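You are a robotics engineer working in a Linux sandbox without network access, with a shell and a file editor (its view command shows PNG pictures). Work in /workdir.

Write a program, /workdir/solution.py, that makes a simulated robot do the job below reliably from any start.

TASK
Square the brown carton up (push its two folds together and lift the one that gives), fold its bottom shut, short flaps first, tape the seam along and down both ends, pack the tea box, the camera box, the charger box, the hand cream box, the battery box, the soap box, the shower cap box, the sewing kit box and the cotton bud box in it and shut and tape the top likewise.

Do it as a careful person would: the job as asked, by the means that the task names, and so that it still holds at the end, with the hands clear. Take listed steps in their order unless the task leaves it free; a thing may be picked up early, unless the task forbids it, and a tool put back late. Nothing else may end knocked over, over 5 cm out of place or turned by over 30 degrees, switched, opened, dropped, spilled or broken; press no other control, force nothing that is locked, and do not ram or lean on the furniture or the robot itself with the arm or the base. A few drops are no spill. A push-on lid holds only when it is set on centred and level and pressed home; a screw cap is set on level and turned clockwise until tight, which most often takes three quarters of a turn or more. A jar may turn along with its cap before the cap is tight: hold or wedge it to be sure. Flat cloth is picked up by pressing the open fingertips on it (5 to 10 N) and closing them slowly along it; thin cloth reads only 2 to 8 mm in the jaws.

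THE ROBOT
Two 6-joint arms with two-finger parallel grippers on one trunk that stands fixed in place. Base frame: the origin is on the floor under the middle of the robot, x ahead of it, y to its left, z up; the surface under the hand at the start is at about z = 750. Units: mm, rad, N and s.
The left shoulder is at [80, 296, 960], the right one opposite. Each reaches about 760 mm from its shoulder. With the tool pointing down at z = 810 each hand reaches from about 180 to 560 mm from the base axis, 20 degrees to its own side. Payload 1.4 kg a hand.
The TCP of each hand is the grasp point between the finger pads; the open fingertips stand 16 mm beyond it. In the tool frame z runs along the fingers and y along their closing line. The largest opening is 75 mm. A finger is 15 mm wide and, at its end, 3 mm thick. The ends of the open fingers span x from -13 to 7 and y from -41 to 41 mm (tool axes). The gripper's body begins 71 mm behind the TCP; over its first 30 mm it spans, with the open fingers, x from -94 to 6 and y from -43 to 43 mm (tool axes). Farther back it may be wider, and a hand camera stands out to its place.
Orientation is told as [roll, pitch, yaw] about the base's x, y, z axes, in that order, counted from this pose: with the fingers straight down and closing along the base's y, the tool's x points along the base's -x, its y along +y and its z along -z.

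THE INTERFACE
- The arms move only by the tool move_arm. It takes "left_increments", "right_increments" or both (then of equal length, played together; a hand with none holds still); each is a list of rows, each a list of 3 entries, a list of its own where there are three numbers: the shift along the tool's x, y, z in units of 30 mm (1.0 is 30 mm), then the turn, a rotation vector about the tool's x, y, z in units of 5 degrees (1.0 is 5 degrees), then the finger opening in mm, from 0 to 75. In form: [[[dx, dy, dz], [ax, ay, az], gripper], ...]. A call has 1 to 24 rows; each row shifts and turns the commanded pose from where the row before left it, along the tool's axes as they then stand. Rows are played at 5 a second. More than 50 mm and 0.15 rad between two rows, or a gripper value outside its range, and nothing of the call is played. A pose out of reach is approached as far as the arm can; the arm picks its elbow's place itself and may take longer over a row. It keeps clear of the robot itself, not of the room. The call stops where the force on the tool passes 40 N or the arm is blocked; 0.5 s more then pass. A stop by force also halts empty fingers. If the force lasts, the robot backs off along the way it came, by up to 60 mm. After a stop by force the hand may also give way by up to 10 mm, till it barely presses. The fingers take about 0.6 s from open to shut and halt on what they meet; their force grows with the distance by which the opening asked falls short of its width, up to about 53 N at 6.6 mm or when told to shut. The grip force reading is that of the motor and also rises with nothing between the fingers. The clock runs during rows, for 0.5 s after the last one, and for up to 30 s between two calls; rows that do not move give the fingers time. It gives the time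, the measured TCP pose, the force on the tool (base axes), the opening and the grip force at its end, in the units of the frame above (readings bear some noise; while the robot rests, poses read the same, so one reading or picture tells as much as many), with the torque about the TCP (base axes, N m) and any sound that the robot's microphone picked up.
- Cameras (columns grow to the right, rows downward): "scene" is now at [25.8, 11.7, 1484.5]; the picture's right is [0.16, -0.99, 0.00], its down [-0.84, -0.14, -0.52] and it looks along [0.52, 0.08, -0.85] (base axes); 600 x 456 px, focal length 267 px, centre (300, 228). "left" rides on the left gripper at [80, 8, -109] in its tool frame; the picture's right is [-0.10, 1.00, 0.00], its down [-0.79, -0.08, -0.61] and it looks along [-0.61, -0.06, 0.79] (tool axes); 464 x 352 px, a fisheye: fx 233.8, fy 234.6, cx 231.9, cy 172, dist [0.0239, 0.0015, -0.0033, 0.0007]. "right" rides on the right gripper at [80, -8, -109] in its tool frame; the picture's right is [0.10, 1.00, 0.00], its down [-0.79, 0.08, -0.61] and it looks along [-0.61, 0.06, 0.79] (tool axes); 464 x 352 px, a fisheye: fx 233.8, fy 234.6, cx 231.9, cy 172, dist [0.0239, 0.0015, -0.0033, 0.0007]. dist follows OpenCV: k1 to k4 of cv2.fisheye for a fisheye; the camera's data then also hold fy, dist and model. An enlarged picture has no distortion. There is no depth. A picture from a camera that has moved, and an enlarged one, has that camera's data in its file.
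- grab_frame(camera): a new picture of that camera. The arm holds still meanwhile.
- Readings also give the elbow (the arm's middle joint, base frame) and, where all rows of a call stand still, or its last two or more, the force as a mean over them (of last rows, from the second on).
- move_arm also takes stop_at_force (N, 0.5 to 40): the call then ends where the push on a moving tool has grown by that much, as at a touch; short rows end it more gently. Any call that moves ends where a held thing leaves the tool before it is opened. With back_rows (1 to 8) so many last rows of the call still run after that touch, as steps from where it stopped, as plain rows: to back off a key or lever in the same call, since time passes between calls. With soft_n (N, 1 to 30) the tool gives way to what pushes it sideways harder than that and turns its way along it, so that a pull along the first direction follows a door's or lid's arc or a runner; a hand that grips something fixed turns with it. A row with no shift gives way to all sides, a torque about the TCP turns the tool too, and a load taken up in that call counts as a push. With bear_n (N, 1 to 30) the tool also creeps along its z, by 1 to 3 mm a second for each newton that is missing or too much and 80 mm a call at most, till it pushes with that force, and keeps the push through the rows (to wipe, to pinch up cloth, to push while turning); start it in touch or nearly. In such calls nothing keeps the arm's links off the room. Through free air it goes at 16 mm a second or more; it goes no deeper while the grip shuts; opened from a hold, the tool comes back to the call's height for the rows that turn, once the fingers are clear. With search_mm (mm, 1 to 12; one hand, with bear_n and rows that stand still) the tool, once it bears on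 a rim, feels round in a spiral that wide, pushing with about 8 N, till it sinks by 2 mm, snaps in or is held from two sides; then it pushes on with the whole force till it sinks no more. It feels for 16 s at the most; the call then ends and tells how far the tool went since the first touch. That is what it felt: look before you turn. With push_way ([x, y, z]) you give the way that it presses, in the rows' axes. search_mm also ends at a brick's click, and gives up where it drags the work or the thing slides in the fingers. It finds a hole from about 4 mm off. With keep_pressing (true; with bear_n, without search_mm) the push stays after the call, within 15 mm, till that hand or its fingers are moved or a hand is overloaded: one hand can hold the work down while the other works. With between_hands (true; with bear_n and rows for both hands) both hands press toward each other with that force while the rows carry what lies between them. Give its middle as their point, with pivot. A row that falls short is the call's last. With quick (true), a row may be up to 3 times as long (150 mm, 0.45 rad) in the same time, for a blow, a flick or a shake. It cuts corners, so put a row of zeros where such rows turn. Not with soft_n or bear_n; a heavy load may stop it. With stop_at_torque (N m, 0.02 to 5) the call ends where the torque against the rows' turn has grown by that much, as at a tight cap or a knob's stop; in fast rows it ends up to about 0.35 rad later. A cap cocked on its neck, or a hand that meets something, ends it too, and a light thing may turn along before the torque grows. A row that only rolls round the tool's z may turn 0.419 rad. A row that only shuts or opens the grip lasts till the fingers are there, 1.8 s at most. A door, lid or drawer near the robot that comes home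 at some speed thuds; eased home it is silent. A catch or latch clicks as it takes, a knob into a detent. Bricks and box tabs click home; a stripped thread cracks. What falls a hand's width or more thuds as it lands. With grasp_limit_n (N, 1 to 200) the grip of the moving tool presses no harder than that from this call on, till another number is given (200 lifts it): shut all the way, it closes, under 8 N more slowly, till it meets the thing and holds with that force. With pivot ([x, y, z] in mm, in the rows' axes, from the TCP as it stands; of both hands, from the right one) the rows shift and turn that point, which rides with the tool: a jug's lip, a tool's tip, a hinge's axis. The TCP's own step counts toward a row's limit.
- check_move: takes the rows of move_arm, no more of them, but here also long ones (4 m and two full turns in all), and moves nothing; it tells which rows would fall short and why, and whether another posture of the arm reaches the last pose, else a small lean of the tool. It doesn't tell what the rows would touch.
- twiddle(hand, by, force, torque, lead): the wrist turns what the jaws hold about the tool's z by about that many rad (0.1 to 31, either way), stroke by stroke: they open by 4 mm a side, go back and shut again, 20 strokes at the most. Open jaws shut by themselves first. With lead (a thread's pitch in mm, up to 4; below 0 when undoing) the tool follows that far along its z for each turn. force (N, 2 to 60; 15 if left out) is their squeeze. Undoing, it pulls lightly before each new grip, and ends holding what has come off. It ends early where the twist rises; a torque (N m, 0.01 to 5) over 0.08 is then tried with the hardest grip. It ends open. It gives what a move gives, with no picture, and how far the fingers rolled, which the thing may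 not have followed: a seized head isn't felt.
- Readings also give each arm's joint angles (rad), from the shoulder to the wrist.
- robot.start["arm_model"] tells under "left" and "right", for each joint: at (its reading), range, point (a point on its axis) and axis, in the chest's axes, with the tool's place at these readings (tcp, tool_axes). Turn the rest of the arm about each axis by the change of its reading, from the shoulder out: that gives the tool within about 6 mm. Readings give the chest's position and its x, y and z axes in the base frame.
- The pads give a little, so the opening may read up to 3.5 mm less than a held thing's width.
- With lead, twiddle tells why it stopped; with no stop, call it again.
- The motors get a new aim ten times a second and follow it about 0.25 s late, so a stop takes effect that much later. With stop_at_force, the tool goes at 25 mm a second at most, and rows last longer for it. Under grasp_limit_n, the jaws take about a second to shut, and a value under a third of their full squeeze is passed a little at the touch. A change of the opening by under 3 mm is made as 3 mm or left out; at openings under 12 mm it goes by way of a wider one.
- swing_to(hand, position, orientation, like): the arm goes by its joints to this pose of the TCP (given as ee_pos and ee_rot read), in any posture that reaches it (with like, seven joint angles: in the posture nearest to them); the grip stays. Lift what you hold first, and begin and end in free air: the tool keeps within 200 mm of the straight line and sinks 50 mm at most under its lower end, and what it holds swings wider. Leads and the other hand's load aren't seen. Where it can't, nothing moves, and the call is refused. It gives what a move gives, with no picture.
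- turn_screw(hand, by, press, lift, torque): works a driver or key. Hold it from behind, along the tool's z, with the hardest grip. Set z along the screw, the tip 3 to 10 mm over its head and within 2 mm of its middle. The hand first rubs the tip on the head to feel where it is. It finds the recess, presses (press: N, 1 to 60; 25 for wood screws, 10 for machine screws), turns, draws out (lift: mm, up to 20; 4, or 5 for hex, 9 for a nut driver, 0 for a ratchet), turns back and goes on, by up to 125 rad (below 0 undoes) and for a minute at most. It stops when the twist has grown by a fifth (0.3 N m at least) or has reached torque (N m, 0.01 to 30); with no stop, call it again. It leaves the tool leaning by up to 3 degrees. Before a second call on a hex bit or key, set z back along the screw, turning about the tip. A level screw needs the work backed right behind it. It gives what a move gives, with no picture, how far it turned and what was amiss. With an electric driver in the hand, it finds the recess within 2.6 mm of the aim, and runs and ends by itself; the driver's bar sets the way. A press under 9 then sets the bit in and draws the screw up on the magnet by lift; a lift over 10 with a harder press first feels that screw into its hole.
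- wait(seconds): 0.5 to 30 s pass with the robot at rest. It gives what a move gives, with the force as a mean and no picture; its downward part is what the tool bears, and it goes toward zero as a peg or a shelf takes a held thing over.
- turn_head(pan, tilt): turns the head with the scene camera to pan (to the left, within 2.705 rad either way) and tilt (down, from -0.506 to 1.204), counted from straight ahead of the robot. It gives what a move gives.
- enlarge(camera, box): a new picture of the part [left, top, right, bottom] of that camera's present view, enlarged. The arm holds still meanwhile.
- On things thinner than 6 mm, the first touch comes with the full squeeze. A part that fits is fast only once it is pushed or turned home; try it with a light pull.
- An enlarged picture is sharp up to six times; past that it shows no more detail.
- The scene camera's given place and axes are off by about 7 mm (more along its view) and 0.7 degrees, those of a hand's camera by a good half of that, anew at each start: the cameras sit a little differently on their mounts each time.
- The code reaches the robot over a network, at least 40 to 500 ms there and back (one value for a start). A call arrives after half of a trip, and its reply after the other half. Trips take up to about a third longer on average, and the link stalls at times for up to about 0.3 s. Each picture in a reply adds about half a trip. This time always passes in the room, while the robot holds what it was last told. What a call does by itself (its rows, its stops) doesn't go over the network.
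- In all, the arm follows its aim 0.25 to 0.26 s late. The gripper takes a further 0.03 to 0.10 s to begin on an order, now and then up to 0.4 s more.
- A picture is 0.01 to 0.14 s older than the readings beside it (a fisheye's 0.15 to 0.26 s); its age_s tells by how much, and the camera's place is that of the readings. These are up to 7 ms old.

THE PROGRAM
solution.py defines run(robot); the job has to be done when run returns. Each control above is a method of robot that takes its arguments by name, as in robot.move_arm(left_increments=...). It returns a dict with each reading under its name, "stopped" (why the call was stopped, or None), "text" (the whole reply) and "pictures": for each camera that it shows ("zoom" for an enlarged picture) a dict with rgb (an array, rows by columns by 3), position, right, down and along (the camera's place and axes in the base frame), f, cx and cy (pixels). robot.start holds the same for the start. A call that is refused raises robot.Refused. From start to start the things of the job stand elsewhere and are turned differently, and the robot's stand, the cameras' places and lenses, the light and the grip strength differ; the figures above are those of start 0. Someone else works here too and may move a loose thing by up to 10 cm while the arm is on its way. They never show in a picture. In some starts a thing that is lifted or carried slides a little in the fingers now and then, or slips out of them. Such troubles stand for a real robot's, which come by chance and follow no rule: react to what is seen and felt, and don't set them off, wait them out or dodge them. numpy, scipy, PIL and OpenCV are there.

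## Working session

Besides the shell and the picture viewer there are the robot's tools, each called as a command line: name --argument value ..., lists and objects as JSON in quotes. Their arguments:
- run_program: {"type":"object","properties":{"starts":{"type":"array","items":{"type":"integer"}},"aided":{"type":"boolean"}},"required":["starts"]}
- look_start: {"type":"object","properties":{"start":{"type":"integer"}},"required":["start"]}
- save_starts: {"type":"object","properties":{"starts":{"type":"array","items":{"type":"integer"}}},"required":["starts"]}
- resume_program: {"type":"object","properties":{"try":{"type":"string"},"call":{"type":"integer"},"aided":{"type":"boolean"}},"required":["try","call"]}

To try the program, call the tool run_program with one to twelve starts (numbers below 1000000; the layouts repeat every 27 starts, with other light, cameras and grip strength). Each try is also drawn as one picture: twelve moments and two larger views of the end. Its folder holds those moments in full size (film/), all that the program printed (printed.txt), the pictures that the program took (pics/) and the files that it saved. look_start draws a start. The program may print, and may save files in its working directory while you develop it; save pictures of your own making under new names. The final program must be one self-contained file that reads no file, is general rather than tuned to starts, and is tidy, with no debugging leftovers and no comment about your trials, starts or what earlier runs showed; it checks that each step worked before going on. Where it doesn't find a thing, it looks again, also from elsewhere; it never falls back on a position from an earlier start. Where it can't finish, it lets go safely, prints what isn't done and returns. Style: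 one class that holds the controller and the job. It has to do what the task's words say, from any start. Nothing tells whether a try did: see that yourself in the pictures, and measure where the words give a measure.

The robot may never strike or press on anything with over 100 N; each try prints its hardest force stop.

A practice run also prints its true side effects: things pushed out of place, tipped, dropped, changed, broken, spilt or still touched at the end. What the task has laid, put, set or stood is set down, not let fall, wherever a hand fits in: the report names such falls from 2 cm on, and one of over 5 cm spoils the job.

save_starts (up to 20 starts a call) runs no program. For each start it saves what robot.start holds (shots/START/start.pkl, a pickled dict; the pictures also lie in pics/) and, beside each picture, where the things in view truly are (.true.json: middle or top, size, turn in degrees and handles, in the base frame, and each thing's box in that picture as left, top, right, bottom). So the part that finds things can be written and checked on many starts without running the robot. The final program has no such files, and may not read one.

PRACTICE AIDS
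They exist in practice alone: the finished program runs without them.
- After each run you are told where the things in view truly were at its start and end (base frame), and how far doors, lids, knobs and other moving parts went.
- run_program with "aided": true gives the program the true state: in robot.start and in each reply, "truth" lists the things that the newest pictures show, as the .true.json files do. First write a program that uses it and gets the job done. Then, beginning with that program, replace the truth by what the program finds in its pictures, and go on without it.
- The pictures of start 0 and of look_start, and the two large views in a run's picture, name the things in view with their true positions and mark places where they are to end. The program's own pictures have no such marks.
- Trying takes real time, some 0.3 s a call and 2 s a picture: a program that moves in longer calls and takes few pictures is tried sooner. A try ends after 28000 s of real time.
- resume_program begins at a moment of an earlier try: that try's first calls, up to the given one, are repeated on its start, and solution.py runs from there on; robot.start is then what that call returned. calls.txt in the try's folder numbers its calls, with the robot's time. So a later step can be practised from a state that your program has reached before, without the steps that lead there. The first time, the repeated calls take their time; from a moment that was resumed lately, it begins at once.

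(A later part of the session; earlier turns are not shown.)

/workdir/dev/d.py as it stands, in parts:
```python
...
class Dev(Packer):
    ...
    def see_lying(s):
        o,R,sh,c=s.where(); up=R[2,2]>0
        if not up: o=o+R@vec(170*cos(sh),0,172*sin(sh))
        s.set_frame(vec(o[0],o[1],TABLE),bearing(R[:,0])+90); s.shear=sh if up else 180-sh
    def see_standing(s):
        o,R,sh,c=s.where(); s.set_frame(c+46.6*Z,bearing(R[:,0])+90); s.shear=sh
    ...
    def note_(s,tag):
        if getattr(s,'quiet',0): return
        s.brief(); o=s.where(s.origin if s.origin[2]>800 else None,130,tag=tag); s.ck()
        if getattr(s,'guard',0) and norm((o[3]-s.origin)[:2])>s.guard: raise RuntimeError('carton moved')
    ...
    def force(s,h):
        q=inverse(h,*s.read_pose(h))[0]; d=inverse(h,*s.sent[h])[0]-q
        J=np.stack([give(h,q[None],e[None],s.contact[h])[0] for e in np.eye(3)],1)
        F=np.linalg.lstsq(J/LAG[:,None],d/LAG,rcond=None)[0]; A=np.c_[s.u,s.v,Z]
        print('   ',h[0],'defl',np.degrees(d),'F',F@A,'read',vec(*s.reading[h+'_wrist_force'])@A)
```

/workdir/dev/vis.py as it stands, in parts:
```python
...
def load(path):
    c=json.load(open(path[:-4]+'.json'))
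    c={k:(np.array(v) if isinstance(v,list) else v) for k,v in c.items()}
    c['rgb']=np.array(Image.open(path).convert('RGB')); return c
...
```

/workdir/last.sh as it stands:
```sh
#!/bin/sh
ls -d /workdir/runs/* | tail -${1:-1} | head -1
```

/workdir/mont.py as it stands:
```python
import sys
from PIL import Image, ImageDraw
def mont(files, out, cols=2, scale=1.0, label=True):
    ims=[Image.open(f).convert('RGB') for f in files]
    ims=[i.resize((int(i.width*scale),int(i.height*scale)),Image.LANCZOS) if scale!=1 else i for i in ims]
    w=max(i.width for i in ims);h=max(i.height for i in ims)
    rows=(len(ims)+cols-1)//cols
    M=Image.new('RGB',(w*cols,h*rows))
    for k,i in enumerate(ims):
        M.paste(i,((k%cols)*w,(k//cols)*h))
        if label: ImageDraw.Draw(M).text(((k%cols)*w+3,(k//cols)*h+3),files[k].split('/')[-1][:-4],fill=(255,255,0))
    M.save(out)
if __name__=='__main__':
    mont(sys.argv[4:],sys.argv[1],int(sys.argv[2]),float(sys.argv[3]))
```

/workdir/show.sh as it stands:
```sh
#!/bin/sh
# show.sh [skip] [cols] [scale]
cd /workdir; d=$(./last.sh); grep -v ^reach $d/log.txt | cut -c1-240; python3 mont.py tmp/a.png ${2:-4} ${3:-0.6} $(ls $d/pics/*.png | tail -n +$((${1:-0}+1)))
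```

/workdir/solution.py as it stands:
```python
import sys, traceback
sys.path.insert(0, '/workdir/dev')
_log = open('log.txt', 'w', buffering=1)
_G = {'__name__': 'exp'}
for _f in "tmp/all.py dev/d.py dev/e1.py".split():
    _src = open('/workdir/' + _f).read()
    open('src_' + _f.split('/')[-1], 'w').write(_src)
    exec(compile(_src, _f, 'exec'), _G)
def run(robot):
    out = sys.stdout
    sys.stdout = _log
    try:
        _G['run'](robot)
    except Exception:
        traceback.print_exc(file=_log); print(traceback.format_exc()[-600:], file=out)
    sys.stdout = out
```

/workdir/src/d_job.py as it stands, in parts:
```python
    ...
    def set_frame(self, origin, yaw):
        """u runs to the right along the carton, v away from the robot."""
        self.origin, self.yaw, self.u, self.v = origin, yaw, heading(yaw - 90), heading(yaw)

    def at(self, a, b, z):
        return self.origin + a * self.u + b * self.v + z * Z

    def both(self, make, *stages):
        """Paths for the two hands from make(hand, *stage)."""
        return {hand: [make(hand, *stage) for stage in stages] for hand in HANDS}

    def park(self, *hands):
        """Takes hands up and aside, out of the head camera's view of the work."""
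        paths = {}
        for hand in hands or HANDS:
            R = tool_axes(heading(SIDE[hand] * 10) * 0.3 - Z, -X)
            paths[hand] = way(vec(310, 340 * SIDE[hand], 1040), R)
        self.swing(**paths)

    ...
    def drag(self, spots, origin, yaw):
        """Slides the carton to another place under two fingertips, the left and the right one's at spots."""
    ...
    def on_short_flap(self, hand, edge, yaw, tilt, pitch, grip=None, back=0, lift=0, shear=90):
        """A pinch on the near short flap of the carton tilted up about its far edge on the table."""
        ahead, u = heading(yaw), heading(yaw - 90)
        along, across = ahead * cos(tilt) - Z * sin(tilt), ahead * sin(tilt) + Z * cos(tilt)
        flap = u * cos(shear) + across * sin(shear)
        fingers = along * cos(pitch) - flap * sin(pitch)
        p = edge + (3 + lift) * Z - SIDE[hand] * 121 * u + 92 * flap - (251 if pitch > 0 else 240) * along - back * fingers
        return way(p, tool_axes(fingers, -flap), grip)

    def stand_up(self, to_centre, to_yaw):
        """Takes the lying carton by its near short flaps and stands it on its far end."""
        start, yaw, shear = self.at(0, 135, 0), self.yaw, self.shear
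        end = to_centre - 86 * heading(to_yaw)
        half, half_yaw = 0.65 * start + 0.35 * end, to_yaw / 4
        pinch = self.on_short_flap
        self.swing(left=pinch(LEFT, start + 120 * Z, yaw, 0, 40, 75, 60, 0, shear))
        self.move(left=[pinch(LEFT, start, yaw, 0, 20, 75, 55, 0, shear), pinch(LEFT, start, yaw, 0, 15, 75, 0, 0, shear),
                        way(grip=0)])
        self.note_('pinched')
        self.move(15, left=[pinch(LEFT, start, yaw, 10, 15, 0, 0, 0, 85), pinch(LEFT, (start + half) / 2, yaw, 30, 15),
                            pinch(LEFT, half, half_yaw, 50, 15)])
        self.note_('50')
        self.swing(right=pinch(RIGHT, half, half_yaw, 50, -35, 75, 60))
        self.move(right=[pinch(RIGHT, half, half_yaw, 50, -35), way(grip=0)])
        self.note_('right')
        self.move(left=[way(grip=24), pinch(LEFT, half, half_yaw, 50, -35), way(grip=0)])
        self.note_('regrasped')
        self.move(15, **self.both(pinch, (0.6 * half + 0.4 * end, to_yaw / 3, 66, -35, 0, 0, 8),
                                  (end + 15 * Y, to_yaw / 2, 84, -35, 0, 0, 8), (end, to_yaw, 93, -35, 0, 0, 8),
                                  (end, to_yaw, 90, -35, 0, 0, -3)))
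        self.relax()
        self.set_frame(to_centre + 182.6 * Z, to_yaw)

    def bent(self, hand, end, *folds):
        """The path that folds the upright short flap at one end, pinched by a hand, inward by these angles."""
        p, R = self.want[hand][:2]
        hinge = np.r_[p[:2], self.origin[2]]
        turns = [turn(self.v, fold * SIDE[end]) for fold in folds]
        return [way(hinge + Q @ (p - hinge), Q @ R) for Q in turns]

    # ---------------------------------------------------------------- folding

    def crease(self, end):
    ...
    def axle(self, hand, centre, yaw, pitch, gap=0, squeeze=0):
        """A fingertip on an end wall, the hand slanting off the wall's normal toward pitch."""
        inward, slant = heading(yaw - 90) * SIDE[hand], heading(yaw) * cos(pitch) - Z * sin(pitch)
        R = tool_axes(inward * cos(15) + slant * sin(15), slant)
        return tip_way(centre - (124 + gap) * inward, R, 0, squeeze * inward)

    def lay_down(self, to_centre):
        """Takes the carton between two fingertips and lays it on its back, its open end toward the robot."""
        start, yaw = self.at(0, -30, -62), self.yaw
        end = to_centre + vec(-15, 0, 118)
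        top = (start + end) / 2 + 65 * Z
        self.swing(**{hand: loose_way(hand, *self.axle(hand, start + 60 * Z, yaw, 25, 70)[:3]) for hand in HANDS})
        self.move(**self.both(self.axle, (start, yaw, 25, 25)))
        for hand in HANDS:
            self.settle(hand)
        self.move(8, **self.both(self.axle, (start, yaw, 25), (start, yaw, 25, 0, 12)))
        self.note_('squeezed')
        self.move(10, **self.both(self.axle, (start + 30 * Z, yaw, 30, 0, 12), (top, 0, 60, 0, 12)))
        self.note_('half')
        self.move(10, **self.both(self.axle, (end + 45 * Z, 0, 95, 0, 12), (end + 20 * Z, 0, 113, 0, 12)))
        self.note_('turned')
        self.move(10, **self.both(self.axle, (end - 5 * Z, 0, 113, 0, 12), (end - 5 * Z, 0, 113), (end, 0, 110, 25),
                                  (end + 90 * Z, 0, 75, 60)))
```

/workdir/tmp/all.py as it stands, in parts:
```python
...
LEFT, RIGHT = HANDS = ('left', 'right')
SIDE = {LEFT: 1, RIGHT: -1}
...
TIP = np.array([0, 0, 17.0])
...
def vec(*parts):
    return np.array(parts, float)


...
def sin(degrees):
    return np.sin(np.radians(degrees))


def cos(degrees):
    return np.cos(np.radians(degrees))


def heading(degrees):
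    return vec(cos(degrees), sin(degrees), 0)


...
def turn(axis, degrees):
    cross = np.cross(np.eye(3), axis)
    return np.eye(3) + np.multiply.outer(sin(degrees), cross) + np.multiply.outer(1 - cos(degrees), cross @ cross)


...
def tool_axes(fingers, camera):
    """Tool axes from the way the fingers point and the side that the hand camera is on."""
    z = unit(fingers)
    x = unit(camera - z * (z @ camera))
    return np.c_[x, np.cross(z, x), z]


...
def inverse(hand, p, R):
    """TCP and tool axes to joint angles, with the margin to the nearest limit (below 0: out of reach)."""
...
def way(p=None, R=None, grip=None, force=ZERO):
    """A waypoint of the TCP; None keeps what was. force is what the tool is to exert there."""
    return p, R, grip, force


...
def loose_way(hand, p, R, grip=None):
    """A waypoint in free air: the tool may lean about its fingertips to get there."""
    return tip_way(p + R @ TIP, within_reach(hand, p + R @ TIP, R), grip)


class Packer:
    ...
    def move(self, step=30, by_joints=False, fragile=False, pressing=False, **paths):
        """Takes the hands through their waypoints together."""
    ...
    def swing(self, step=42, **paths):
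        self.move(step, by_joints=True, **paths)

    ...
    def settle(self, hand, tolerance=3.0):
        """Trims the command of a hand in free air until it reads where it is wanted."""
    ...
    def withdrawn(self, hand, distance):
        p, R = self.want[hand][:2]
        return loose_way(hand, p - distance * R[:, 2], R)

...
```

View /workdir/tmp/a.png

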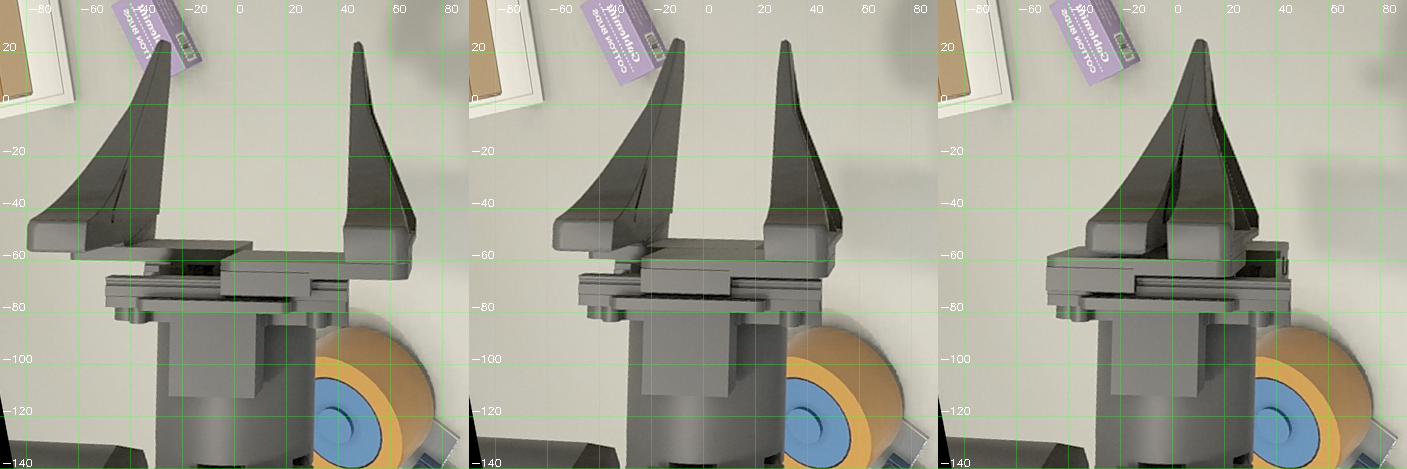

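```bash
cd /workdir
python3 - <<'EOF'
s=open('/workdir/src/d_job.py').read()
s=s.replace("- (251 if pitch > 0 else 240) * along","- (self.length - (19 if pitch > 0 else 30)) * along")
s=s.replace("start, yaw, shear = self.at(0, 135, 0), self.yaw, self.shear","start, yaw, shear = self.at(0, self.length - 135, 0), self.yaw, self.shear")
s=s.replace("self.set_frame(to_centre + 182.6 * Z, to_yaw)","self.set_frame(to_centre + (self.length - 87.5) * Z, to_yaw)")
s=s.replace('''    # ---------------------------------------------------------------- folding
''','''    def splay(self, to_centre, to_yaw):
        """Bends the short flaps, both still pinched, outward and draws the carton to the packing place."""
        self.move(15, **{hand: self.bent(hand, hand, -25, -50, -78, -42) for hand in HANDS})
        self.note_('splayed')
        self.move(left=[way(grip=30), self.withdrawn(LEFT, 70)])
        p, R = self.want[RIGHT][:2]
        Q = turn(Z, to_yaw - self.yaw)
        self.move(15, right=way(np.r_[to_centre[:2], self.origin[2]] + Q @ (p - self.origin), Q @ R))
        self.move(right=way(grip=30))
        self.move(right=self.withdrawn(RIGHT, 70))

    # ---------------------------------------------------------------- folding
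''')
open('/workdir/src/d_job.py','w').write(s)
EOF
cat > dev/e1.py <<'EOF'
def run(robot):
    s=Dev(robot,resume=(84,183)); self=s
    s.length=189; s.shear=90
    s.stand_up(vec(440,-90,750),-3); s.note_('stood'); s.splay(vec(440,-280,750),3); s.park(); s.see_standing(); s.ck()
EOF
python3 dry.py | tail
```

```text
  body stand_up 426 left [160.1 125.5 897.4]
dry ok
```

```bash
cd /workdir && sed -n 424,428p tmp/all.py; python3 dry.py; python3 -c "
import pickle; d=pickle.load(open('runs/084_start1/ck_183.pkl','rb')); print(d['origin'],d['yaw'],d['shear'])"; grep -n "body" dry.py dev/body.py | head
```

```text
        pinch = self.on_short_flap
        self.swing(left=pinch(LEFT, start + 120 * Z, yaw, 0, 40, 75, 60, 0, shear))
        self.move(left=[pinch(LEFT, start, yaw, 0, 20, 75, 55, 0, shear), pinch(LEFT, start, yaw, 0, 15, 75, 0, 0, shear),
                        way(grip=0)])
        self.note_('pinched')
  body stand_up 426 left [160.1 125.5 897.4]
dry ok
[467.49943656  -4.18683991 750.        ] -1.6037332914841613 91.80103996935827
dry.py:22:        if b.any(): print('  body',sys._getframe(2).f_code.co_name,sys._getframe(2).f_lineno,h,c[b][0])
```

```bash
cd /workdir && sed -i 's/pinch(LEFT, start + 120 \* Z, yaw, 0, 40, 75, 60, 0, shear)/pinch(LEFT, start + 120 * Z, yaw, 0, 40, 75, 45, 0, shear)/; s/pinch(LEFT, start, yaw, 0, 20, 75, 55, 0, shear)/pinch(LEFT, start, yaw, 0, 20, 75, 46, 0, shear)/' src/d_job.py && python3 dry.py
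```

```text
  body stand_up 426 left [169.8 125.2 891.7]
dry ok
```

resume_program --try "084_start1" --call 183 --aided true

```text
start 1: the program ran to its end; ended at 322 s after 3 calls; force stops 0; side effects: none; picture: runs/086_start1/film.png
truly, at the start (base frame, mm): brown carton middle [470.0, -60.0, 752.0], turned -90.0 degrees; tea box middle [409.0, 318.0, 773.0], turned -147.0 degrees; brown carton inside top [425.0, -60.0, 838.0], turned -90.0 degrees; camera box middle [517.0, 304.0, 772.0], turned 94.0 degrees; charger box middle [616.0, 211.0, 767.0], turned -134.0 degrees; hand cream box middle [540.0, 130.0, 768.0], turned -87.0 degrees; battery box middle [711.0, -104.0, 764.0], turned -3.0 degrees; soap box middle [449.0, 214.0, 762.0], turned 11.0 degrees; shower cap box middle [713.0, 95.0, 762.0], turned -14.0 degrees; sewing kit box middle [340.0, 221.0, 760.0], turned 140.0 degrees; cotton bud box middle [660.0, -239.0, 761.0], turned 65.0 degrees; blue tape gun middle [488.0, -461.0, 779.0], turned 2.0 degrees; brown carton back bottom flap middle [376.0, -230.0, 762.0], turned to 0.0 degrees (shut 90.0, open 0.0); brown carton left bottom flap middle [380.0, -25.0, 759.0], turned to 0.0 degrees (shut 90.0, open 0.0); brown carton left wall middle [470.0, -25.0, 759.0], turned to 2.0 degrees (shut 90.0, open 0.0); brown carton front bottom flap middle [376.0, -60.0, 752.0], turned to 0.0 degrees (shut 90.0, open 0.0)
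truly, at the end (base frame, mm): brown carton middle [468.0, 1.0, 925.0], turned -92.0 degrees; tea box middle [409.0, 318.0, 773.0], turned -147.0 degrees; camera box middle [517.0, 304.0, 772.0], turned 94.0 degrees; charger box middle [616.0, 211.0, 767.0], turned -134.0 degrees; hand cream box middle [542.0, 161.0, 768.0], turned -91.0 degrees; battery box middle [711.0, -104.0, 764.0], turned -3.0 degrees; soap box middle [449.0, 214.0, 762.0], turned 11.0 degrees; shower cap box middle [713.0, 95.0, 762.0], turned -14.0 degrees; sewing kit box middle [340.0, 221.0, 760.0], turned 140.0 degrees; cotton bud box middle [660.0, -239.0, 761.0], turned 65.0 degrees; brown carton left top flap middle [381.0, 123.0, 838.0], turned to 0.0 degrees (shut 90.0, open 0.0); brown carton front top flap middle [374.0, 4.0, 925.0], turned to 0.6 degrees (shut 90.0, open 0.0); brown carton left wall middle [471.0, 121.0, 838.0], turned to 88.1 degrees (shut 90.0, open 0.0); brown carton back top flap middle [374.0, -1.0, 753.0], turned to 1.2 degrees (shut 90.0, open 0.0); brown carton left bottom flap middle [517.0, 76.0, 840.0], turned to 90.0 degrees (shut 90.0, open 0.0); brown carton back wall middle [468.0, -4.0, 752.0], turned to 91.9 degrees (shut 90.0, open 0.0)
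truly, parts that move: brown carton back bottom flap turns from 90 (shut) to 0 (open) degrees: 0 at the start, 0 to 0 on the way, 0 at the end; brown carton left bottom flap turns from 90 (shut) to 0 (open) degrees: 0 at the start, 0 to 90 on the way, 90 at the end; brown carton left wall turns from 90 (shut) to 0 (open) degrees: 2 at the start, 2 to 88.1 on the way, 88.1 at the end; brown carton front bottom flap turns from 90 (shut) to 0 (open) degrees: 0 at the start, 0 to 0 on the way, 0 at the end; brown carton right top flap turns from 90 (shut) to 0 (open) degrees: -0 at the start, -0 to -0 on the way, -0 at the end; brown carton left top flap turns from 90 (shut) to 0 (open) degrees: 0 at the start, 0 to 0 on the way, 0 at the end; brown carton right wall turns from 90 (shut) to 0 (open) degrees: 88.1 at the start, 88.1 to 88.1 on the way, 88.1 at the end; brown carton front top flap turns from 90 (shut) to 0 (open) degrees: 0.6 at the start, 0.6 to 0.6 on the way, 0.6 at the end
Traceback (most recent call last):
  File "solution.py", line 13, in run
    _G['run'](robot)
    ~~~~~~~~~^^^^^^^
  File "dev/e1.py", line 4, in run
  File "tmp/all.py", line 426, in stand_up
  File "tmp/all.py", line 209, in move
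  File "tmp/all.py", line 275, in play
  File "tmp/all.py", line 280, in halt
RuntimeError: a hand could not get there
```

```bash
cd /workdir && ./show.sh 0 4 0.6
```

```text
TEXT 185 left hand out of reach, approached as far as the arm can: row 4 (row 4: the arm would meet the robot's body; short by 15.0 mm and 0.035 rad)
TEXT 186 left hand out of reach, approached as far as the arm can: row 1 (row 1: the arm would meet the robot's body; short by 39.0 mm and 0.122 rad)
Traceback (most recent call last):
  File "solution.py", line 13, in run
    _G['run'](robot)
    ~~~~~~~~~^^^^^^^
  File "dev/e1.py", line 4, in run
  File "tmp/all.py", line 426, in stand_up
  File "tmp/all.py", line 209, in move
  File "tmp/all.py", line 275, in play
  File "tmp/all.py", line 280, in halt
RuntimeError: a hand could not get there
```

View /workdir/tmp/a.png

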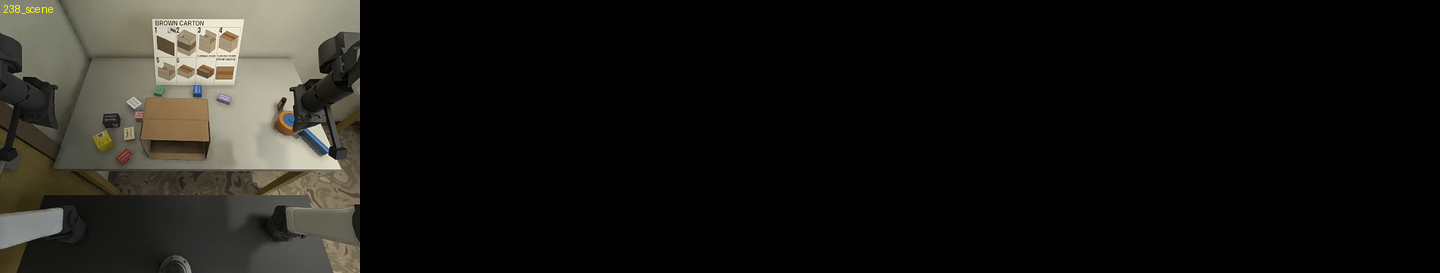

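```bash
cd /workdir && python3 - <<'EOF'
s=open('/workdir/src/d_job.py').read()
s=s.replace("def lay_down(self, to_centre):","def lay_down(self, to_centre, to_yaw):")
s=s.replace("end = to_centre + vec(-15, 0, 118)","end = to_centre - 15 * heading(to_yaw) + 118 * Z")
s=s.replace("(top, 0, 60, 0, 12)","(top, to_yaw, 60, 0, 12)").replace("(end + 45 * Z, 0, 95, 0, 12), (end + 20 * Z, 0, 113, 0, 12)","(end + 45 * Z, to_yaw, 95, 0, 12), (end + 20 * Z, to_yaw, 111, 0, 12)")
s=s.replace("""(end - 5 * Z, 0, 113, 0, 12), (end - 5 * Z, 0, 113), (end, 0, 110, 25),
                                  (end + 90 * Z, 0, 75, 60)""","""(end - 5 * Z, to_yaw, 111, 0, 12), (end - 5 * Z, to_yaw, 111),
                                  (end, to_yaw, 108, 25), (end + 80 * Z, to_yaw, 85, 55)""")
s=s.replace("half, half_yaw = 0.65 * start + 0.35 * end, to_yaw / 4","half, half_yaw = 0.65 * start + 0.35 * end, min(to_yaw, to_yaw / 4)")
s=s.replace("to_yaw / 3, 66","max(half_yaw, to_yaw / 3) if to_yaw > 0 else to_yaw, 66").replace("(end + 15 * Y, to_yaw / 2, 84","(end + 15 * Y, min(to_yaw, to_yaw / 2), 84")
open('/workdir/src/d_job.py','w').write(s)
EOF
cat > dev/e1.py <<'EOF'
def run(robot):
    s=Dev(robot,resume=(82,170)); self=s; s.guard=0
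    to=vec(425,-80,s.origin[2])
    s.drag([(-80,0,7),(80,0,7)],to,-12); s.set_frame(to,-12); s.park(); s.see_standing(); s.ck()
    s.quiet=1; s.lay_down(vec(485,-90,750),-12); s.park(); s.see_lying(); s.ck(); s.quiet=0
    s.length=189; s.shear=90
    if not hasattr(s,'x') and robot.__class__.__name__=='R': s.set_frame(vec(485,-90,750),-12)
    s.stand_up(vec(440,-90,750),-8); s.note_('stood'); s.splay(vec(440,-280,750),3); s.park(); s.see_standing(); s.ck()
EOF
python3 dry.py | tail
```

```text
  lean drag 4 left [  0. -24.  -0.]
  lean drag 4 right [  0. -18.   0.]
  lean loose_way 627 right [ 0. 12.  6.]Traceback (most recent call last):
  File "/workdir/dry.py", line 31, in <module>
    G['run'](R()); print('dry ok')
    ~~~~~~~~^^^^^
  File "dev/e1.py", line 5, in run
    s.quiet=1; s.lay_down(vec(485,-90,750),-12); s.park(); s.see_lying(); s.ck(); s.quiet=0
               ~~~~~~~~~~^^^^^^^^^^^^^^^^^^^^^^
  File "tmp/all.py", line 635, in lay_down
    self.move(10, **self.both(self.axle, (end + 45 * Z, to_yaw, 95, 0, 12), (end + 20 * Z, to_yaw, 111, 0, 12)))
    ~~~~~~~~~^^^^^^^^^^^^^^^^^^^^^^^^^^^^^^^^^^^^^^^^^^^^^^^^^^^^^^^^^^^^^^^^^^^^^^^^^^^^^^^^^^^^^^^^^^^^^^^^^^^
  File "tmp/all.py", line 201, in move
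    p, R = forward(hand, self.leg(hand, a, b, 16, by_joints))
                         ~~~~~~~~^^^^^^^^^^^^^^^^^^^^^^^^^^^
  File "tmp/all.py", line 224, in leg
    raise RuntimeError(f'the {hand} hand cannot reach {np.round(b[0])}')
RuntimeError: the left hand cannot reach [501.  50. 892.]
```

```bash
cd /workdir && cat > tmp/s2.py <<'EOF'
exec(open('tmp/all.py').read())
np.set_printoptions(precision=0,suppress=True,linewidth=200)
def rng(c,yaw,sl=15):
    ok=[]
    for pit in range(-20,150,2):
        m=9
        for h in HANDS:
            inward, slant = heading(yaw - 90) * SIDE[h], heading(yaw) * cos(pit) - Z * sin(pit)
            R = tool_axes(inward * cos(sl) + slant * sin(sl), slant)
            m=min(m,inverse(h,c-122*inward-R@TIP,R)[1])
        if m>.04: ok.append(pit)
    return '%4d..%3d'%(ok[0],ok[-1]) if ok else '    -    '
for y,yaws in((0,(0,)),(-45,(-3,-6)),(-90,(-6,-9,-12,-15))):
  for yaw in yaws:
    print(y,yaw,*[rng(vec(x,y,870),yaw) for x in(400,425,450,475,500)])
EOF
python3 tmp/s2.py
```

```text
0 0   20..134   16..130   14..124   10..120    6..116
-45 -3   20..126   16..122   12..118   10..114    8..110
-45 -6   22..130   20..124   16..120   14..114   10..108
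-90 -6   98..116   14..112   10..110    8..108    6..104
-90 -9   14..124   14..122   14..120   12..114   10..106
-90 -12   20..124   20..118   18..110   16..104   14.. 94
-90 -15   26..114   26..108   24..100   20.. 94   18.. 84
```

```bash
cd /workdir && python3 - <<'EOF'
s=open('/workdir/src/d_job.py').read()
i=s.index('    def lay_down(')
s=s[:i]+'''    def lay_down(self, to_centre, to_yaw):
        """Takes the carton between two fingertips and lays it on its back, its open end toward the robot."""
        start, yaw = self.at(0, -30, -68), self.yaw
        end = to_centre - 21 * heading(to_yaw) + 118 * Z
        top = (start + end) / 2 + 65 * Z
        self.swing(**{hand: loose_way(hand, *self.axle(hand, start + 60 * Z, yaw, 40, 70)[:3]) for hand in HANDS})
        self.move(**self.both(self.axle, (start, yaw, 22, 25)))
        for hand in HANDS:
            self.settle(hand)
        self.move(8, **self.both(self.axle, (start, yaw, 22), (start, yaw, 22, 0, 12)))
        self.note_('squeezed')
        self.move(10, **self.both(self.axle, (start + 30 * Z, yaw, 27, 0, 12), (top, to_yaw, 57, 0, 12),
                                  (end + 45 * Z, to_yaw, 92, 0, 12), (end + 20 * Z, to_yaw, 108, 0, 12),
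                                  (end - 5 * Z, to_yaw, 108, 0, 12), (end - 5 * Z, to_yaw, 108), (end, to_yaw, 105, 25),
                                  (end + 80 * Z, to_yaw, 85, 55)))
'''
open('/workdir/src/d_job.py','w').write(s)
EOF
sed -i 's/,-12)/,-9)/g; s/vec(425,-80/vec(440,-85/' dev/e1.py; python3 dry.py | tail
```

```text
  lean drag 4 left [ -0. -30.   0.]
  lean drag 4 right [  0. -18.   0.]
  lean loose_way 627 right [12.  6.  0.]Traceback (most recent call last):
  File "/workdir/dry.py", line 31, in <module>
    G['run'](R()); print('dry ok')
    ~~~~~~~~^^^^^
  File "dev/e1.py", line 5, in run
    s.quiet=1; s.lay_down(vec(485,-90,750),-9); s.park(); s.see_lying(); s.ck(); s.quiet=0
               ~~~~~~~~~~^^^^^^^^^^^^^^^^^^^^^
  File "tmp/all.py", line 628, in lay_down
    self.move(**self.both(self.axle, (start, yaw, 22, 25)))
    ~~~~~~~~~^^^^^^^^^^^^^^^^^^^^^^^^^^^^^^^^^^^^^^^^^^^^^^
  File "tmp/all.py", line 201, in move
    p, R = forward(hand, self.leg(hand, a, b, 16, by_joints))
                         ~~~~~~~~^^^^^^^^^^^^^^^^^^^^^^^^^^^
  File "tmp/all.py", line 224, in leg
    raise RuntimeError(f'the {hand} hand cannot reach {np.round(b[0])}')
RuntimeError: the right hand cannot reach [ 380. -243.  866.]
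```

```bash
cd /workdir && python3 - <<'EOF'
s=open('/workdir/tmp/s2.py').read()
s=s[:s.index('for y,yaws')]+'''
for sl in (15,20,25):
  for y,yaws in((-70,(-3,-7,-11)),(-45,(-1,-5,-9))):
    for yaw in yaws:
      print(sl,y,yaw,*[rng(vec(x,y,870),yaw,sl) for x in(400,425,450,475,500)])
'''
open('/workdir/tmp/s2.py','w').write(s)
EOF
python3 tmp/s2.py
```

```text
15 -70 -3   90..114   18..112   14..108    8..106    6..102
15 -70 -7   16..126   16..124   14..122   12..116   10..110
15 -70 -11   24..122   22..116   20..110   18..102   14.. 96
15 -45 -1   24..120   20..116   16..112   12..108    6..104
15 -45 -5   20..132   18..128   16..122   12..118   10..110
15 -45 -9   26..120   24..114   22..108   18..102   14.. 96
20 -70 -3   22..118   18..116   14..112   10..108    8..104
20 -70 -7   20..128   18..126   16..120   14..114   12..108
20 -70 -11   26..120   24..114   22..108   18..102   16.. 96
20 -45 -1   24..122   20..118   16..114   12..110    8..106
20 -45 -5   22..130   20..126   18..120   14..114   12..110
20 -45 -9   28..120   24..114   22..110   18..104   16.. 98
25 -70 -3   22..120   18..116   14..114   12..110   10..106
25 -70 -7   22..128   20..122   18..118   16..112   14..106
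25 -70 -11   28..118   24..114   22..108   20..102   18.. 96
25 -45 -1   24..122   20..118   16..114   14..110   10..106
25 -45 -5   24..128   22..124   18..118   16..112   12..108
25 -45 -9   28..120   26..114   22..110   20..104   16.. 98
```

```bash
cd /workdir && sed -i 's/inward \* cos(15) + slant \* sin(15)/inward * cos(20) + slant * sin(20)/; s/(start, yaw, 22/(start, yaw, 26/g; s/(start + 30 \* Z, yaw, 27/(start + 30 * Z, yaw, 30/' src/d_job.py; sed -i 's/,-9)/,-7)/g; s/vec(440,-85/vec(440,-70/; s/485,-90/490,-75/g' dev/e1.py; python3 dry.py | tail
```

```text
  lean drag 4 left [  0. -24.  -0.]
  lean drag 4 right [  0. -18.   0.]
  lean loose_way 627 right [ 6.  6. -0.]
  tight lay_down 633 right 0.03 [ 444.9 -265.9  953.8] [ -16.   31.   88.   81.   21. -116.]
dry ok
```

resume_program --try "082_start1" --call 170 --aided true

```text
start 1: the program ran to its end; ended at 330 s after 17 calls; force stops 0; side effects: post carton front bottom is still touched; picture: runs/087_start1/film.png
truly, at the start (base frame, mm): brown carton middle [470.0, -60.0, 752.0], turned -90.0 degrees; tea box middle [409.0, 318.0, 773.0], turned -147.0 degrees; brown carton inside top [425.0, -60.0, 838.0], turned -90.0 degrees; camera box middle [517.0, 304.0, 772.0], turned 94.0 degrees; charger box middle [616.0, 211.0, 767.0], turned -134.0 degrees; hand cream box middle [540.0, 130.0, 768.0], turned -87.0 degrees; battery box middle [711.0, -104.0, 764.0], turned -3.0 degrees; soap box middle [449.0, 214.0, 762.0], turned 11.0 degrees; shower cap box middle [713.0, 95.0, 762.0], turned -14.0 degrees; sewing kit box middle [340.0, 221.0, 760.0], turned 140.0 degrees; cotton bud box middle [660.0, -239.0, 761.0], turned 65.0 degrees; blue tape gun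 middle [488.0, -461.0, 779.0], turned 2.0 degrees; brown carton back bottom flap middle [376.0, -230.0, 762.0], turned to 0.0 degrees (shut 90.0, open 0.0); brown carton left bottom flap middle [380.0, -25.0, 759.0], turned to 0.0 degrees (shut 90.0, open 0.0); brown carton left wall middle [470.0, -25.0, 759.0], turned to 2.0 degrees (shut 90.0, open 0.0); brown carton front bottom flap middle [376.0, -60.0, 752.0], turned to 0.0 degrees (shut 90.0, open 0.0)
truly, at the end (base frame, mm): brown carton middle [292.0, -50.0, 886.0], turned -84.0 degrees; tea box middle [409.0, 318.0, 773.0], turned -147.0 degrees; brown carton inside top [378.0, -41.0, 931.0], turned -84.0 degrees; camera box middle [517.0, 304.0, 772.0], turned 94.0 degrees; charger box middle [616.0, 211.0, 767.0], turned -134.0 degrees; hand cream box middle [542.0, 161.0, 768.0], turned -91.0 degrees; battery box middle [711.0, -104.0, 764.0], turned -3.0 degrees; soap box middle [449.0, 214.0, 762.0], turned 11.0 degrees; shower cap box middle [713.0, 95.0, 762.0], turned -14.0 degrees; sewing kit box middle [340.0, 221.0, 760.0], turned 140.0 degrees; cotton bud box middle [660.0, -239.0, 761.0], turned 65.0 degrees; brown carton left bottom flap middle [369.0, 35.0, 933.0], turned to 90.0 degrees (shut 90.0, open 0.0); brown carton left wall middle [365.0, 78.0, 886.0], turned to 88.0 degrees (shut 90.0, open 0.0); brown carton front bottom flap middle [335.0, -45.0, 937.0], turned to 90.2 degrees (shut 90.0, open 0.0); brown carton back bottom flap middle [422.0, -41.0, 937.0], turned to 90.2 degrees (shut 90.0, open 0.0); brown carton left top flap middle [365.0, 78.0, 797.0], turned to -0.0 degrees (shut 90.0, open 0.0)
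truly, parts that move: brown carton back bottom flap turns from 90 (shut) to 0 (open) degrees: 0 at the start, 0 to 90.3 on the way, 90.2 at the end; brown carton left bottom flap turns from 90 (shut) to 0 (open) degrees: 0 at the start, 0 to 90 on the way, 90 at the end; brown carton left wall turns from 90 (shut) to 0 (open) degrees: 2 at the start, 2 to 88.1 on the way, 88 at the end; brown carton front bottom flap turns from 90 (shut) to 0 (open) degrees: 0 at the start, 0 to 90.3 on the way, 90.2 at the end; brown carton right wall turns from 90 (shut) to 0 (open) degrees: 88.1 at the start, 88 to 88.1 on the way, 88 at the end; brown carton right bottom flap turns from 90 (shut) to 0 (open) degrees: 90 at the start, 90 to 90 on the way, 90 at the end; brown carton left top flap turns from 90 (shut) to 0 (open) degrees: 0 at the start, 0 to 0 on the way, -0 at the end; brown carton right top flap turns from 90 (shut) to 0 (open) degrees: -0 at the start, -0 to -0 on the way, 0 at the end
Traceback (most recent call last):
  File "solution.py", line 13, in run
    _G['run'](robot)
    ~~~~~~~~~^^^^^^^
  File "dev/e1.py", line 8, in run
  File "tmp/all.py", line 426, in stand_up
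  File "tmp/all.py", line 209, in move
  File "tmp/all.py", line 275, in play
  File "tmp/all.py", line 280, in halt
RuntimeError: a hand could not get there
```

```bash
cd /workdir && ./show.sh 1 4 0.6
```

```text
   carton mid=[447.7 -73.7 886.1] yaw=-8 phi=90 roll=0 shear=88 n=7 {'Bb': 90, 'fb': 90, 'rb': 90} []
--ck 175  t 302.2
   carton mid=[376.1 -43.9 886.1] yaw=6 phi=90 roll=0 shear=88 n=7 {'fb': 90, 'rb': 90} []
--ck 184  t 325.3
TEXT 186 left hand out of reach, approached as far as the arm can: row 4 (row 4: the arm would meet the robot's body; short by 16.0 mm and 0.052 rad)
TEXT 187 left hand out of reach, approached as far as the arm can: row 1 (row 1: the arm would meet the robot's body; short by 40.0 mm and 0.07 rad)
Traceback (most recent call last):
  File "solution.py", line 13, in run
    _G['run'](robot)
    ~~~~~~~~~^^^^^^^
  File "dev/e1.py", line 8, in run
  File "tmp/all.py", line 426, in stand_up
  File "tmp/all.py", line 209, in move
  File "tmp/all.py", line 275, in play
  File "tmp/all.py", line 280, in halt
RuntimeError: a hand could not get there
```

View /workdir/tmp/a.png

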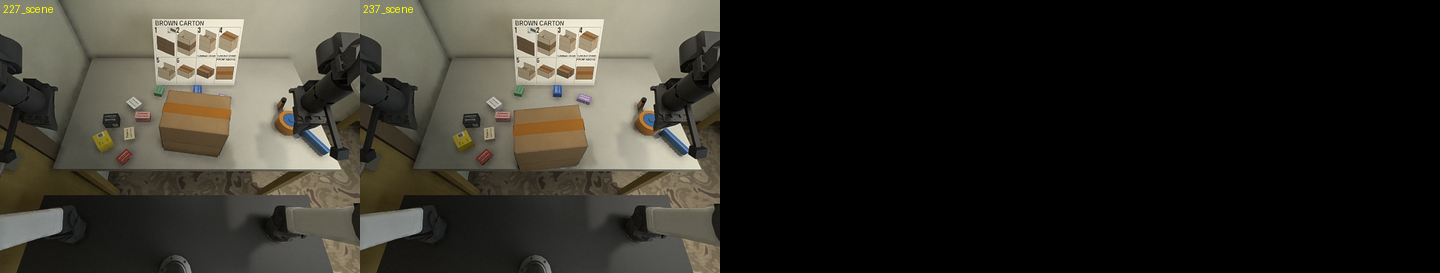

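```bash
cd /workdir && ls runs/087_start1/film; tail -14 runs/087_start1/calls.txt; python3 mont.py tmp/a.png 4 0.6 $(ls runs/087_start1/film/* | head -12)
```

```text
00_292s.png
01_292s.png
02_292s.png
03_292s.png
04_302s.png
05_302s.png
06_320s.png
07_320s.png
08_325s.png
09_325s.png
10_330s.png
11_330s.png
174 302.2 s move_arm
175 302.3 s grab_frame
176 307.1 s move_arm
177 308.3 s move_arm
178 309.1 s move_arm
179 311.1 s move_arm
180 315.7 s move_arm
181 320.3 s move_arm
182 321.3 s move_arm
183 325.3 s move_arm
184 325.3 s grab_frame
185 327.6 s move_arm
186 329.0 s move_arm
187 329.8 s move_arm
```

View /workdir/tmp/a.png

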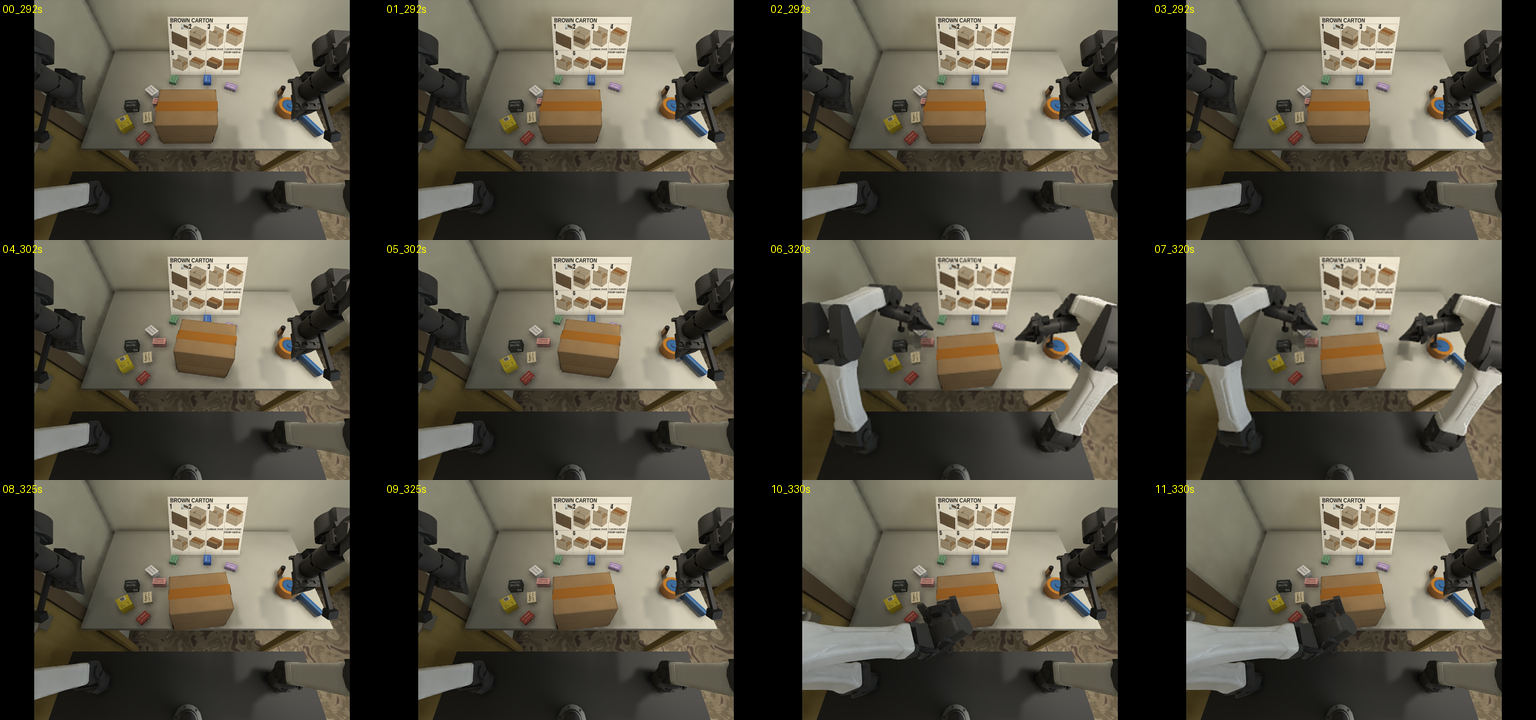

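```bash
cd /workdir && cat > dev/e1.py <<'EOF'
def run(robot):
    s=Dev(robot,resume=(87,175)); self=s; s.guard=0
    to_centre,to_yaw=vec(490,-75,750),-7
    start, yaw = self.at(0, -30, -68), self.yaw
    end = to_centre - 21 * heading(to_yaw) + 118 * Z
    top = (start + end) / 2 + 65 * Z
    self.swing(**{hand: loose_way(hand, *self.axle(hand, start + 60 * Z, yaw, 40, 70)[:3]) for hand in HANDS}); s.note_('swung')
    self.move(**self.both(self.axle, (start, yaw, 26, 25)))
    for hand in HANDS: self.settle(hand)
    s.note_('near')
    self.move(8, **self.both(self.axle, (start, yaw, 26), (start, yaw, 26, 0, 12))); s.force(LEFT); s.force(RIGHT); s.note_('sq')
    for st in((start + 30 * Z, yaw, 30, 0, 12), (top, to_yaw, 57, 0, 12),(end + 45 * Z, to_yaw, 92, 0, 12)):
        self.move(10, **self.both(self.axle,st)); s.force(LEFT); s.force(RIGHT); s.note_(st[2])
EOF
python3 dry.py | tail -1
```

```text
dry ok
```

resume_program --try "087_start1" --call 175 --aided true

```text
start 1: the program ran to its end; ended at 319 s after 15 calls; force stops 0; side effects: post carton left top is still touched; post carton right top is still touched; post carton left is still touched; picture: runs/088_start1/film.png
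truly, at the start (base frame, mm): brown carton middle [470.0, -60.0, 752.0], turned -90.0 degrees; tea box middle [409.0, 318.0, 773.0], turned -147.0 degrees; brown carton inside top [425.0, -60.0, 838.0], turned -90.0 degrees; camera box middle [517.0, 304.0, 772.0], turned 94.0 degrees; charger box middle [616.0, 211.0, 767.0], turned -134.0 degrees; hand cream box middle [540.0, 130.0, 768.0], turned -87.0 degrees; battery box middle [711.0, -104.0, 764.0], turned -3.0 degrees; soap box middle [449.0, 214.0, 762.0], turned 11.0 degrees; shower cap box middle [713.0, 95.0, 762.0], turned -14.0 degrees; sewing kit box middle [340.0, 221.0, 760.0], turned 140.0 degrees; cotton bud box middle [660.0, -239.0, 761.0], turned 65.0 degrees; blue tape gun middle [488.0, -461.0, 779.0], turned 2.0 degrees; brown carton back bottom flap middle [376.0, -230.0, 762.0], turned to 0.0 degrees (shut 90.0, open 0.0); brown carton left bottom flap middle [380.0, -25.0, 759.0], turned to 0.0 degrees (shut 90.0, open 0.0); brown carton left wall middle [470.0, -25.0, 759.0], turned to 2.0 degrees (shut 90.0, open 0.0); brown carton front bottom flap middle [376.0, -60.0, 752.0], turned to 0.0 degrees (shut 90.0, open 0.0)
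truly, at the end (base frame, mm): brown carton middle [519.0, -78.0, 925.0], turned -93.0 degrees; tea box middle [409.0, 318.0, 773.0], turned -147.0 degrees; camera box middle [517.0, 304.0, 772.0], turned 94.0 degrees; charger box middle [616.0, 211.0, 767.0], turned -134.0 degrees; hand cream box middle [542.0, 161.0, 768.0], turned -91.0 degrees; battery box middle [711.0, -104.0, 764.0], turned -3.0 degrees; soap box middle [449.0, 214.0, 762.0], turned 11.0 degrees; shower cap box middle [713.0, 95.0, 762.0], turned -14.0 degrees; sewing kit box middle [340.0, 221.0, 760.0], turned 140.0 degrees; cotton bud box middle [660.0, -239.0, 761.0], turned 65.0 degrees; brown carton right top flap middle [422.0, -195.0, 839.0], turned to 3.4 degrees (shut 90.0, open 0.0); brown carton left top flap middle [436.0, 46.0, 838.0], turned to 0.4 degrees (shut 90.0, open 0.0); brown carton left wall middle [525.0, 41.0, 838.0], turned to 88.1 degrees (shut 90.0, open 0.0); brown carton right wall middle [511.0, -202.0, 838.0], turned to 88.1 degrees (shut 90.0, open 0.0); brown carton left bottom flap middle [570.0, -5.0, 840.0], turned to 90.0 degrees (shut 90.0, open 0.0); brown carton front top flap middle [425.0, -73.0, 926.0], turned to -0.9 degrees (shut 90.0, open 0.0)
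truly, parts that move: brown carton back bottom flap turns from 90 (shut) to 0 (open) degrees: 0 at the start, 0 to 90.3 on the way, 90.3 at the end; brown carton left bottom flap turns from 90 (shut) to 0 (open) degrees: 0 at the start, 0 to 90 on the way, 90 at the end; brown carton left wall turns from 90 (shut) to 0 (open) degrees: 2 at the start, 2 to 88.1 on the way, 88.1 at the end; brown carton front bottom flap turns from 90 (shut) to 0 (open) degrees: 0 at the start, 0 to 90.3 on the way, 90.3 at the end; brown carton right wall turns from 90 (shut) to 0 (open) degrees: 88.1 at the start, 88.1 to 88.1 on the way, 88.1 at the end; brown carton right bottom flap turns from 90 (shut) to 0 (open) degrees: 90 at the start, 90 to 90 on the way, 90 at the end; brown carton left top flap turns from 90 (shut) to 0 (open) degrees: 0 at the start, 0 to 0.4 on the way, 0.4 at the end; brown carton right top flap turns from 90 (shut) to 0 (open) degrees: -0 at the start, -0 to 3.4 on the way, 3.4 at the end
```

```bash
cd /workdir && ./show.sh 0 3 0.7
```

```text
l tip=[-194.  -30.  -10.] err=[ 0.  0. -2.] op=0.0 r tip=[194. -33. -14.] err=[-0. -3. -6.] op=0.0 
  swung carton mid=[447.6 -73.6 886.2] yaw=-8 phi=90 roll=0 shear=88 n=7 {'lb': 90, 'rb': 90} []
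--ck 177  t 307.1
l tip=[-151.  -30.  -70.] err=[-2. -0. -2.] op=0.0 r tip=[149. -30. -68.] err=[-0.  0. -0.] op=0.0 
  near carton mid=[447.6 -73.6 886.2] yaw=-8 phi=90 roll=-0 shear=88 n=7 {'lb': 90} []
--ck 182  t 310.9
    l defl [ 3.8 -0.2 -0.   0.4 -5.7 -0.3] F [13.8  2.  -1.6] read [-11.9  -2.3   0.3]
    r defl [ 2.8  0.4  0.3 -0.3 -6.6  0.2] F [-12.2   0.6  -0.2] read [10.1  0.7 -1.9]
l tip=[-122.  -32.  -68.] err=[ 2. -2. -0.] op=0.0 r tip=[123. -28. -63.] err=[-1.  2.  5.] op=0.0 
  sq carton mid=[447.7 -74.5 886.6] yaw=-8 phi=90 roll=0 shear=88 n=7 {'lb': 90} []
--ck 184  t 313.1
    l defl [ 3.5 -1.2 -0.6 -0.7 -6.3  0.2] F [12.2  0.7 -0.1] read [-11.7  -2.5  -3.3]
    r defl [ 2.9 -1.  -0.5  0.4 -7.1 -0.2] F [-12.5   0.4  -0.3] read [ 9.7  2.3 -6.9]
l tip=[-121.  -33.  -42.] err=[ 3. -3. -4.] op=0.0 r tip=[124. -25. -33.] err=[-0.  5.  5.] op=0.0 
  30 carton mid=[449.4 -75.7 910.3] yaw=-7 phi=96 roll=1 shear=88 n=7 {'lb': 90} []
--ck 186  t 314.8
    l defl [ 2.8  0.5 -1.2 -0.8 -6.2 -0.2] F [ 9.3 -0.4  0.9] read [-8.7 -6.8 -0.5]
    r defl [ 3.2  0.7 -0.7  2.5 -8.4 -0.2] F [-11.4  -2.7   0.4] read [ 9.8 -1.7 -0.4]
l tip=[-120.  -15.   -3.] err=[ 6. -7. -2.] op=0.0 r tip=[123.   6.   8.] err=[ 1.  8. 10.] op=0.0 
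  57 carton mid=[486.8 -74.5 917. ] yaw=1 phi=125 roll=-3 shear=88 n=7 {'lb': 90} []
--ck 188  t 316.9
    l defl [ 3.   1.  -1.7  0.7 -6.5 -1.4] F [ 9.1 -0.7  1.2] read [-8.3 -7.1  2.5]
    r defl [ 3.5  0.5  0.1  0.4 -5.7  0.8] F [-12.3  -0.8  -1.6] read [10.3 -3.8  3.1]
l tip=[-122.   15.  -18.] err=[ 7. -4.  2.] op=0.0 r tip=[117.  29.  -6.] err=[-2.  5. 14.] op=0.0 
  92 carton mid=[518.3 -80.8 839.2] yaw=-3 phi=180 roll=0 shear=88 n=7 {'lb': 90, 'rt': 3} []
--ck 190  t 319.3
```

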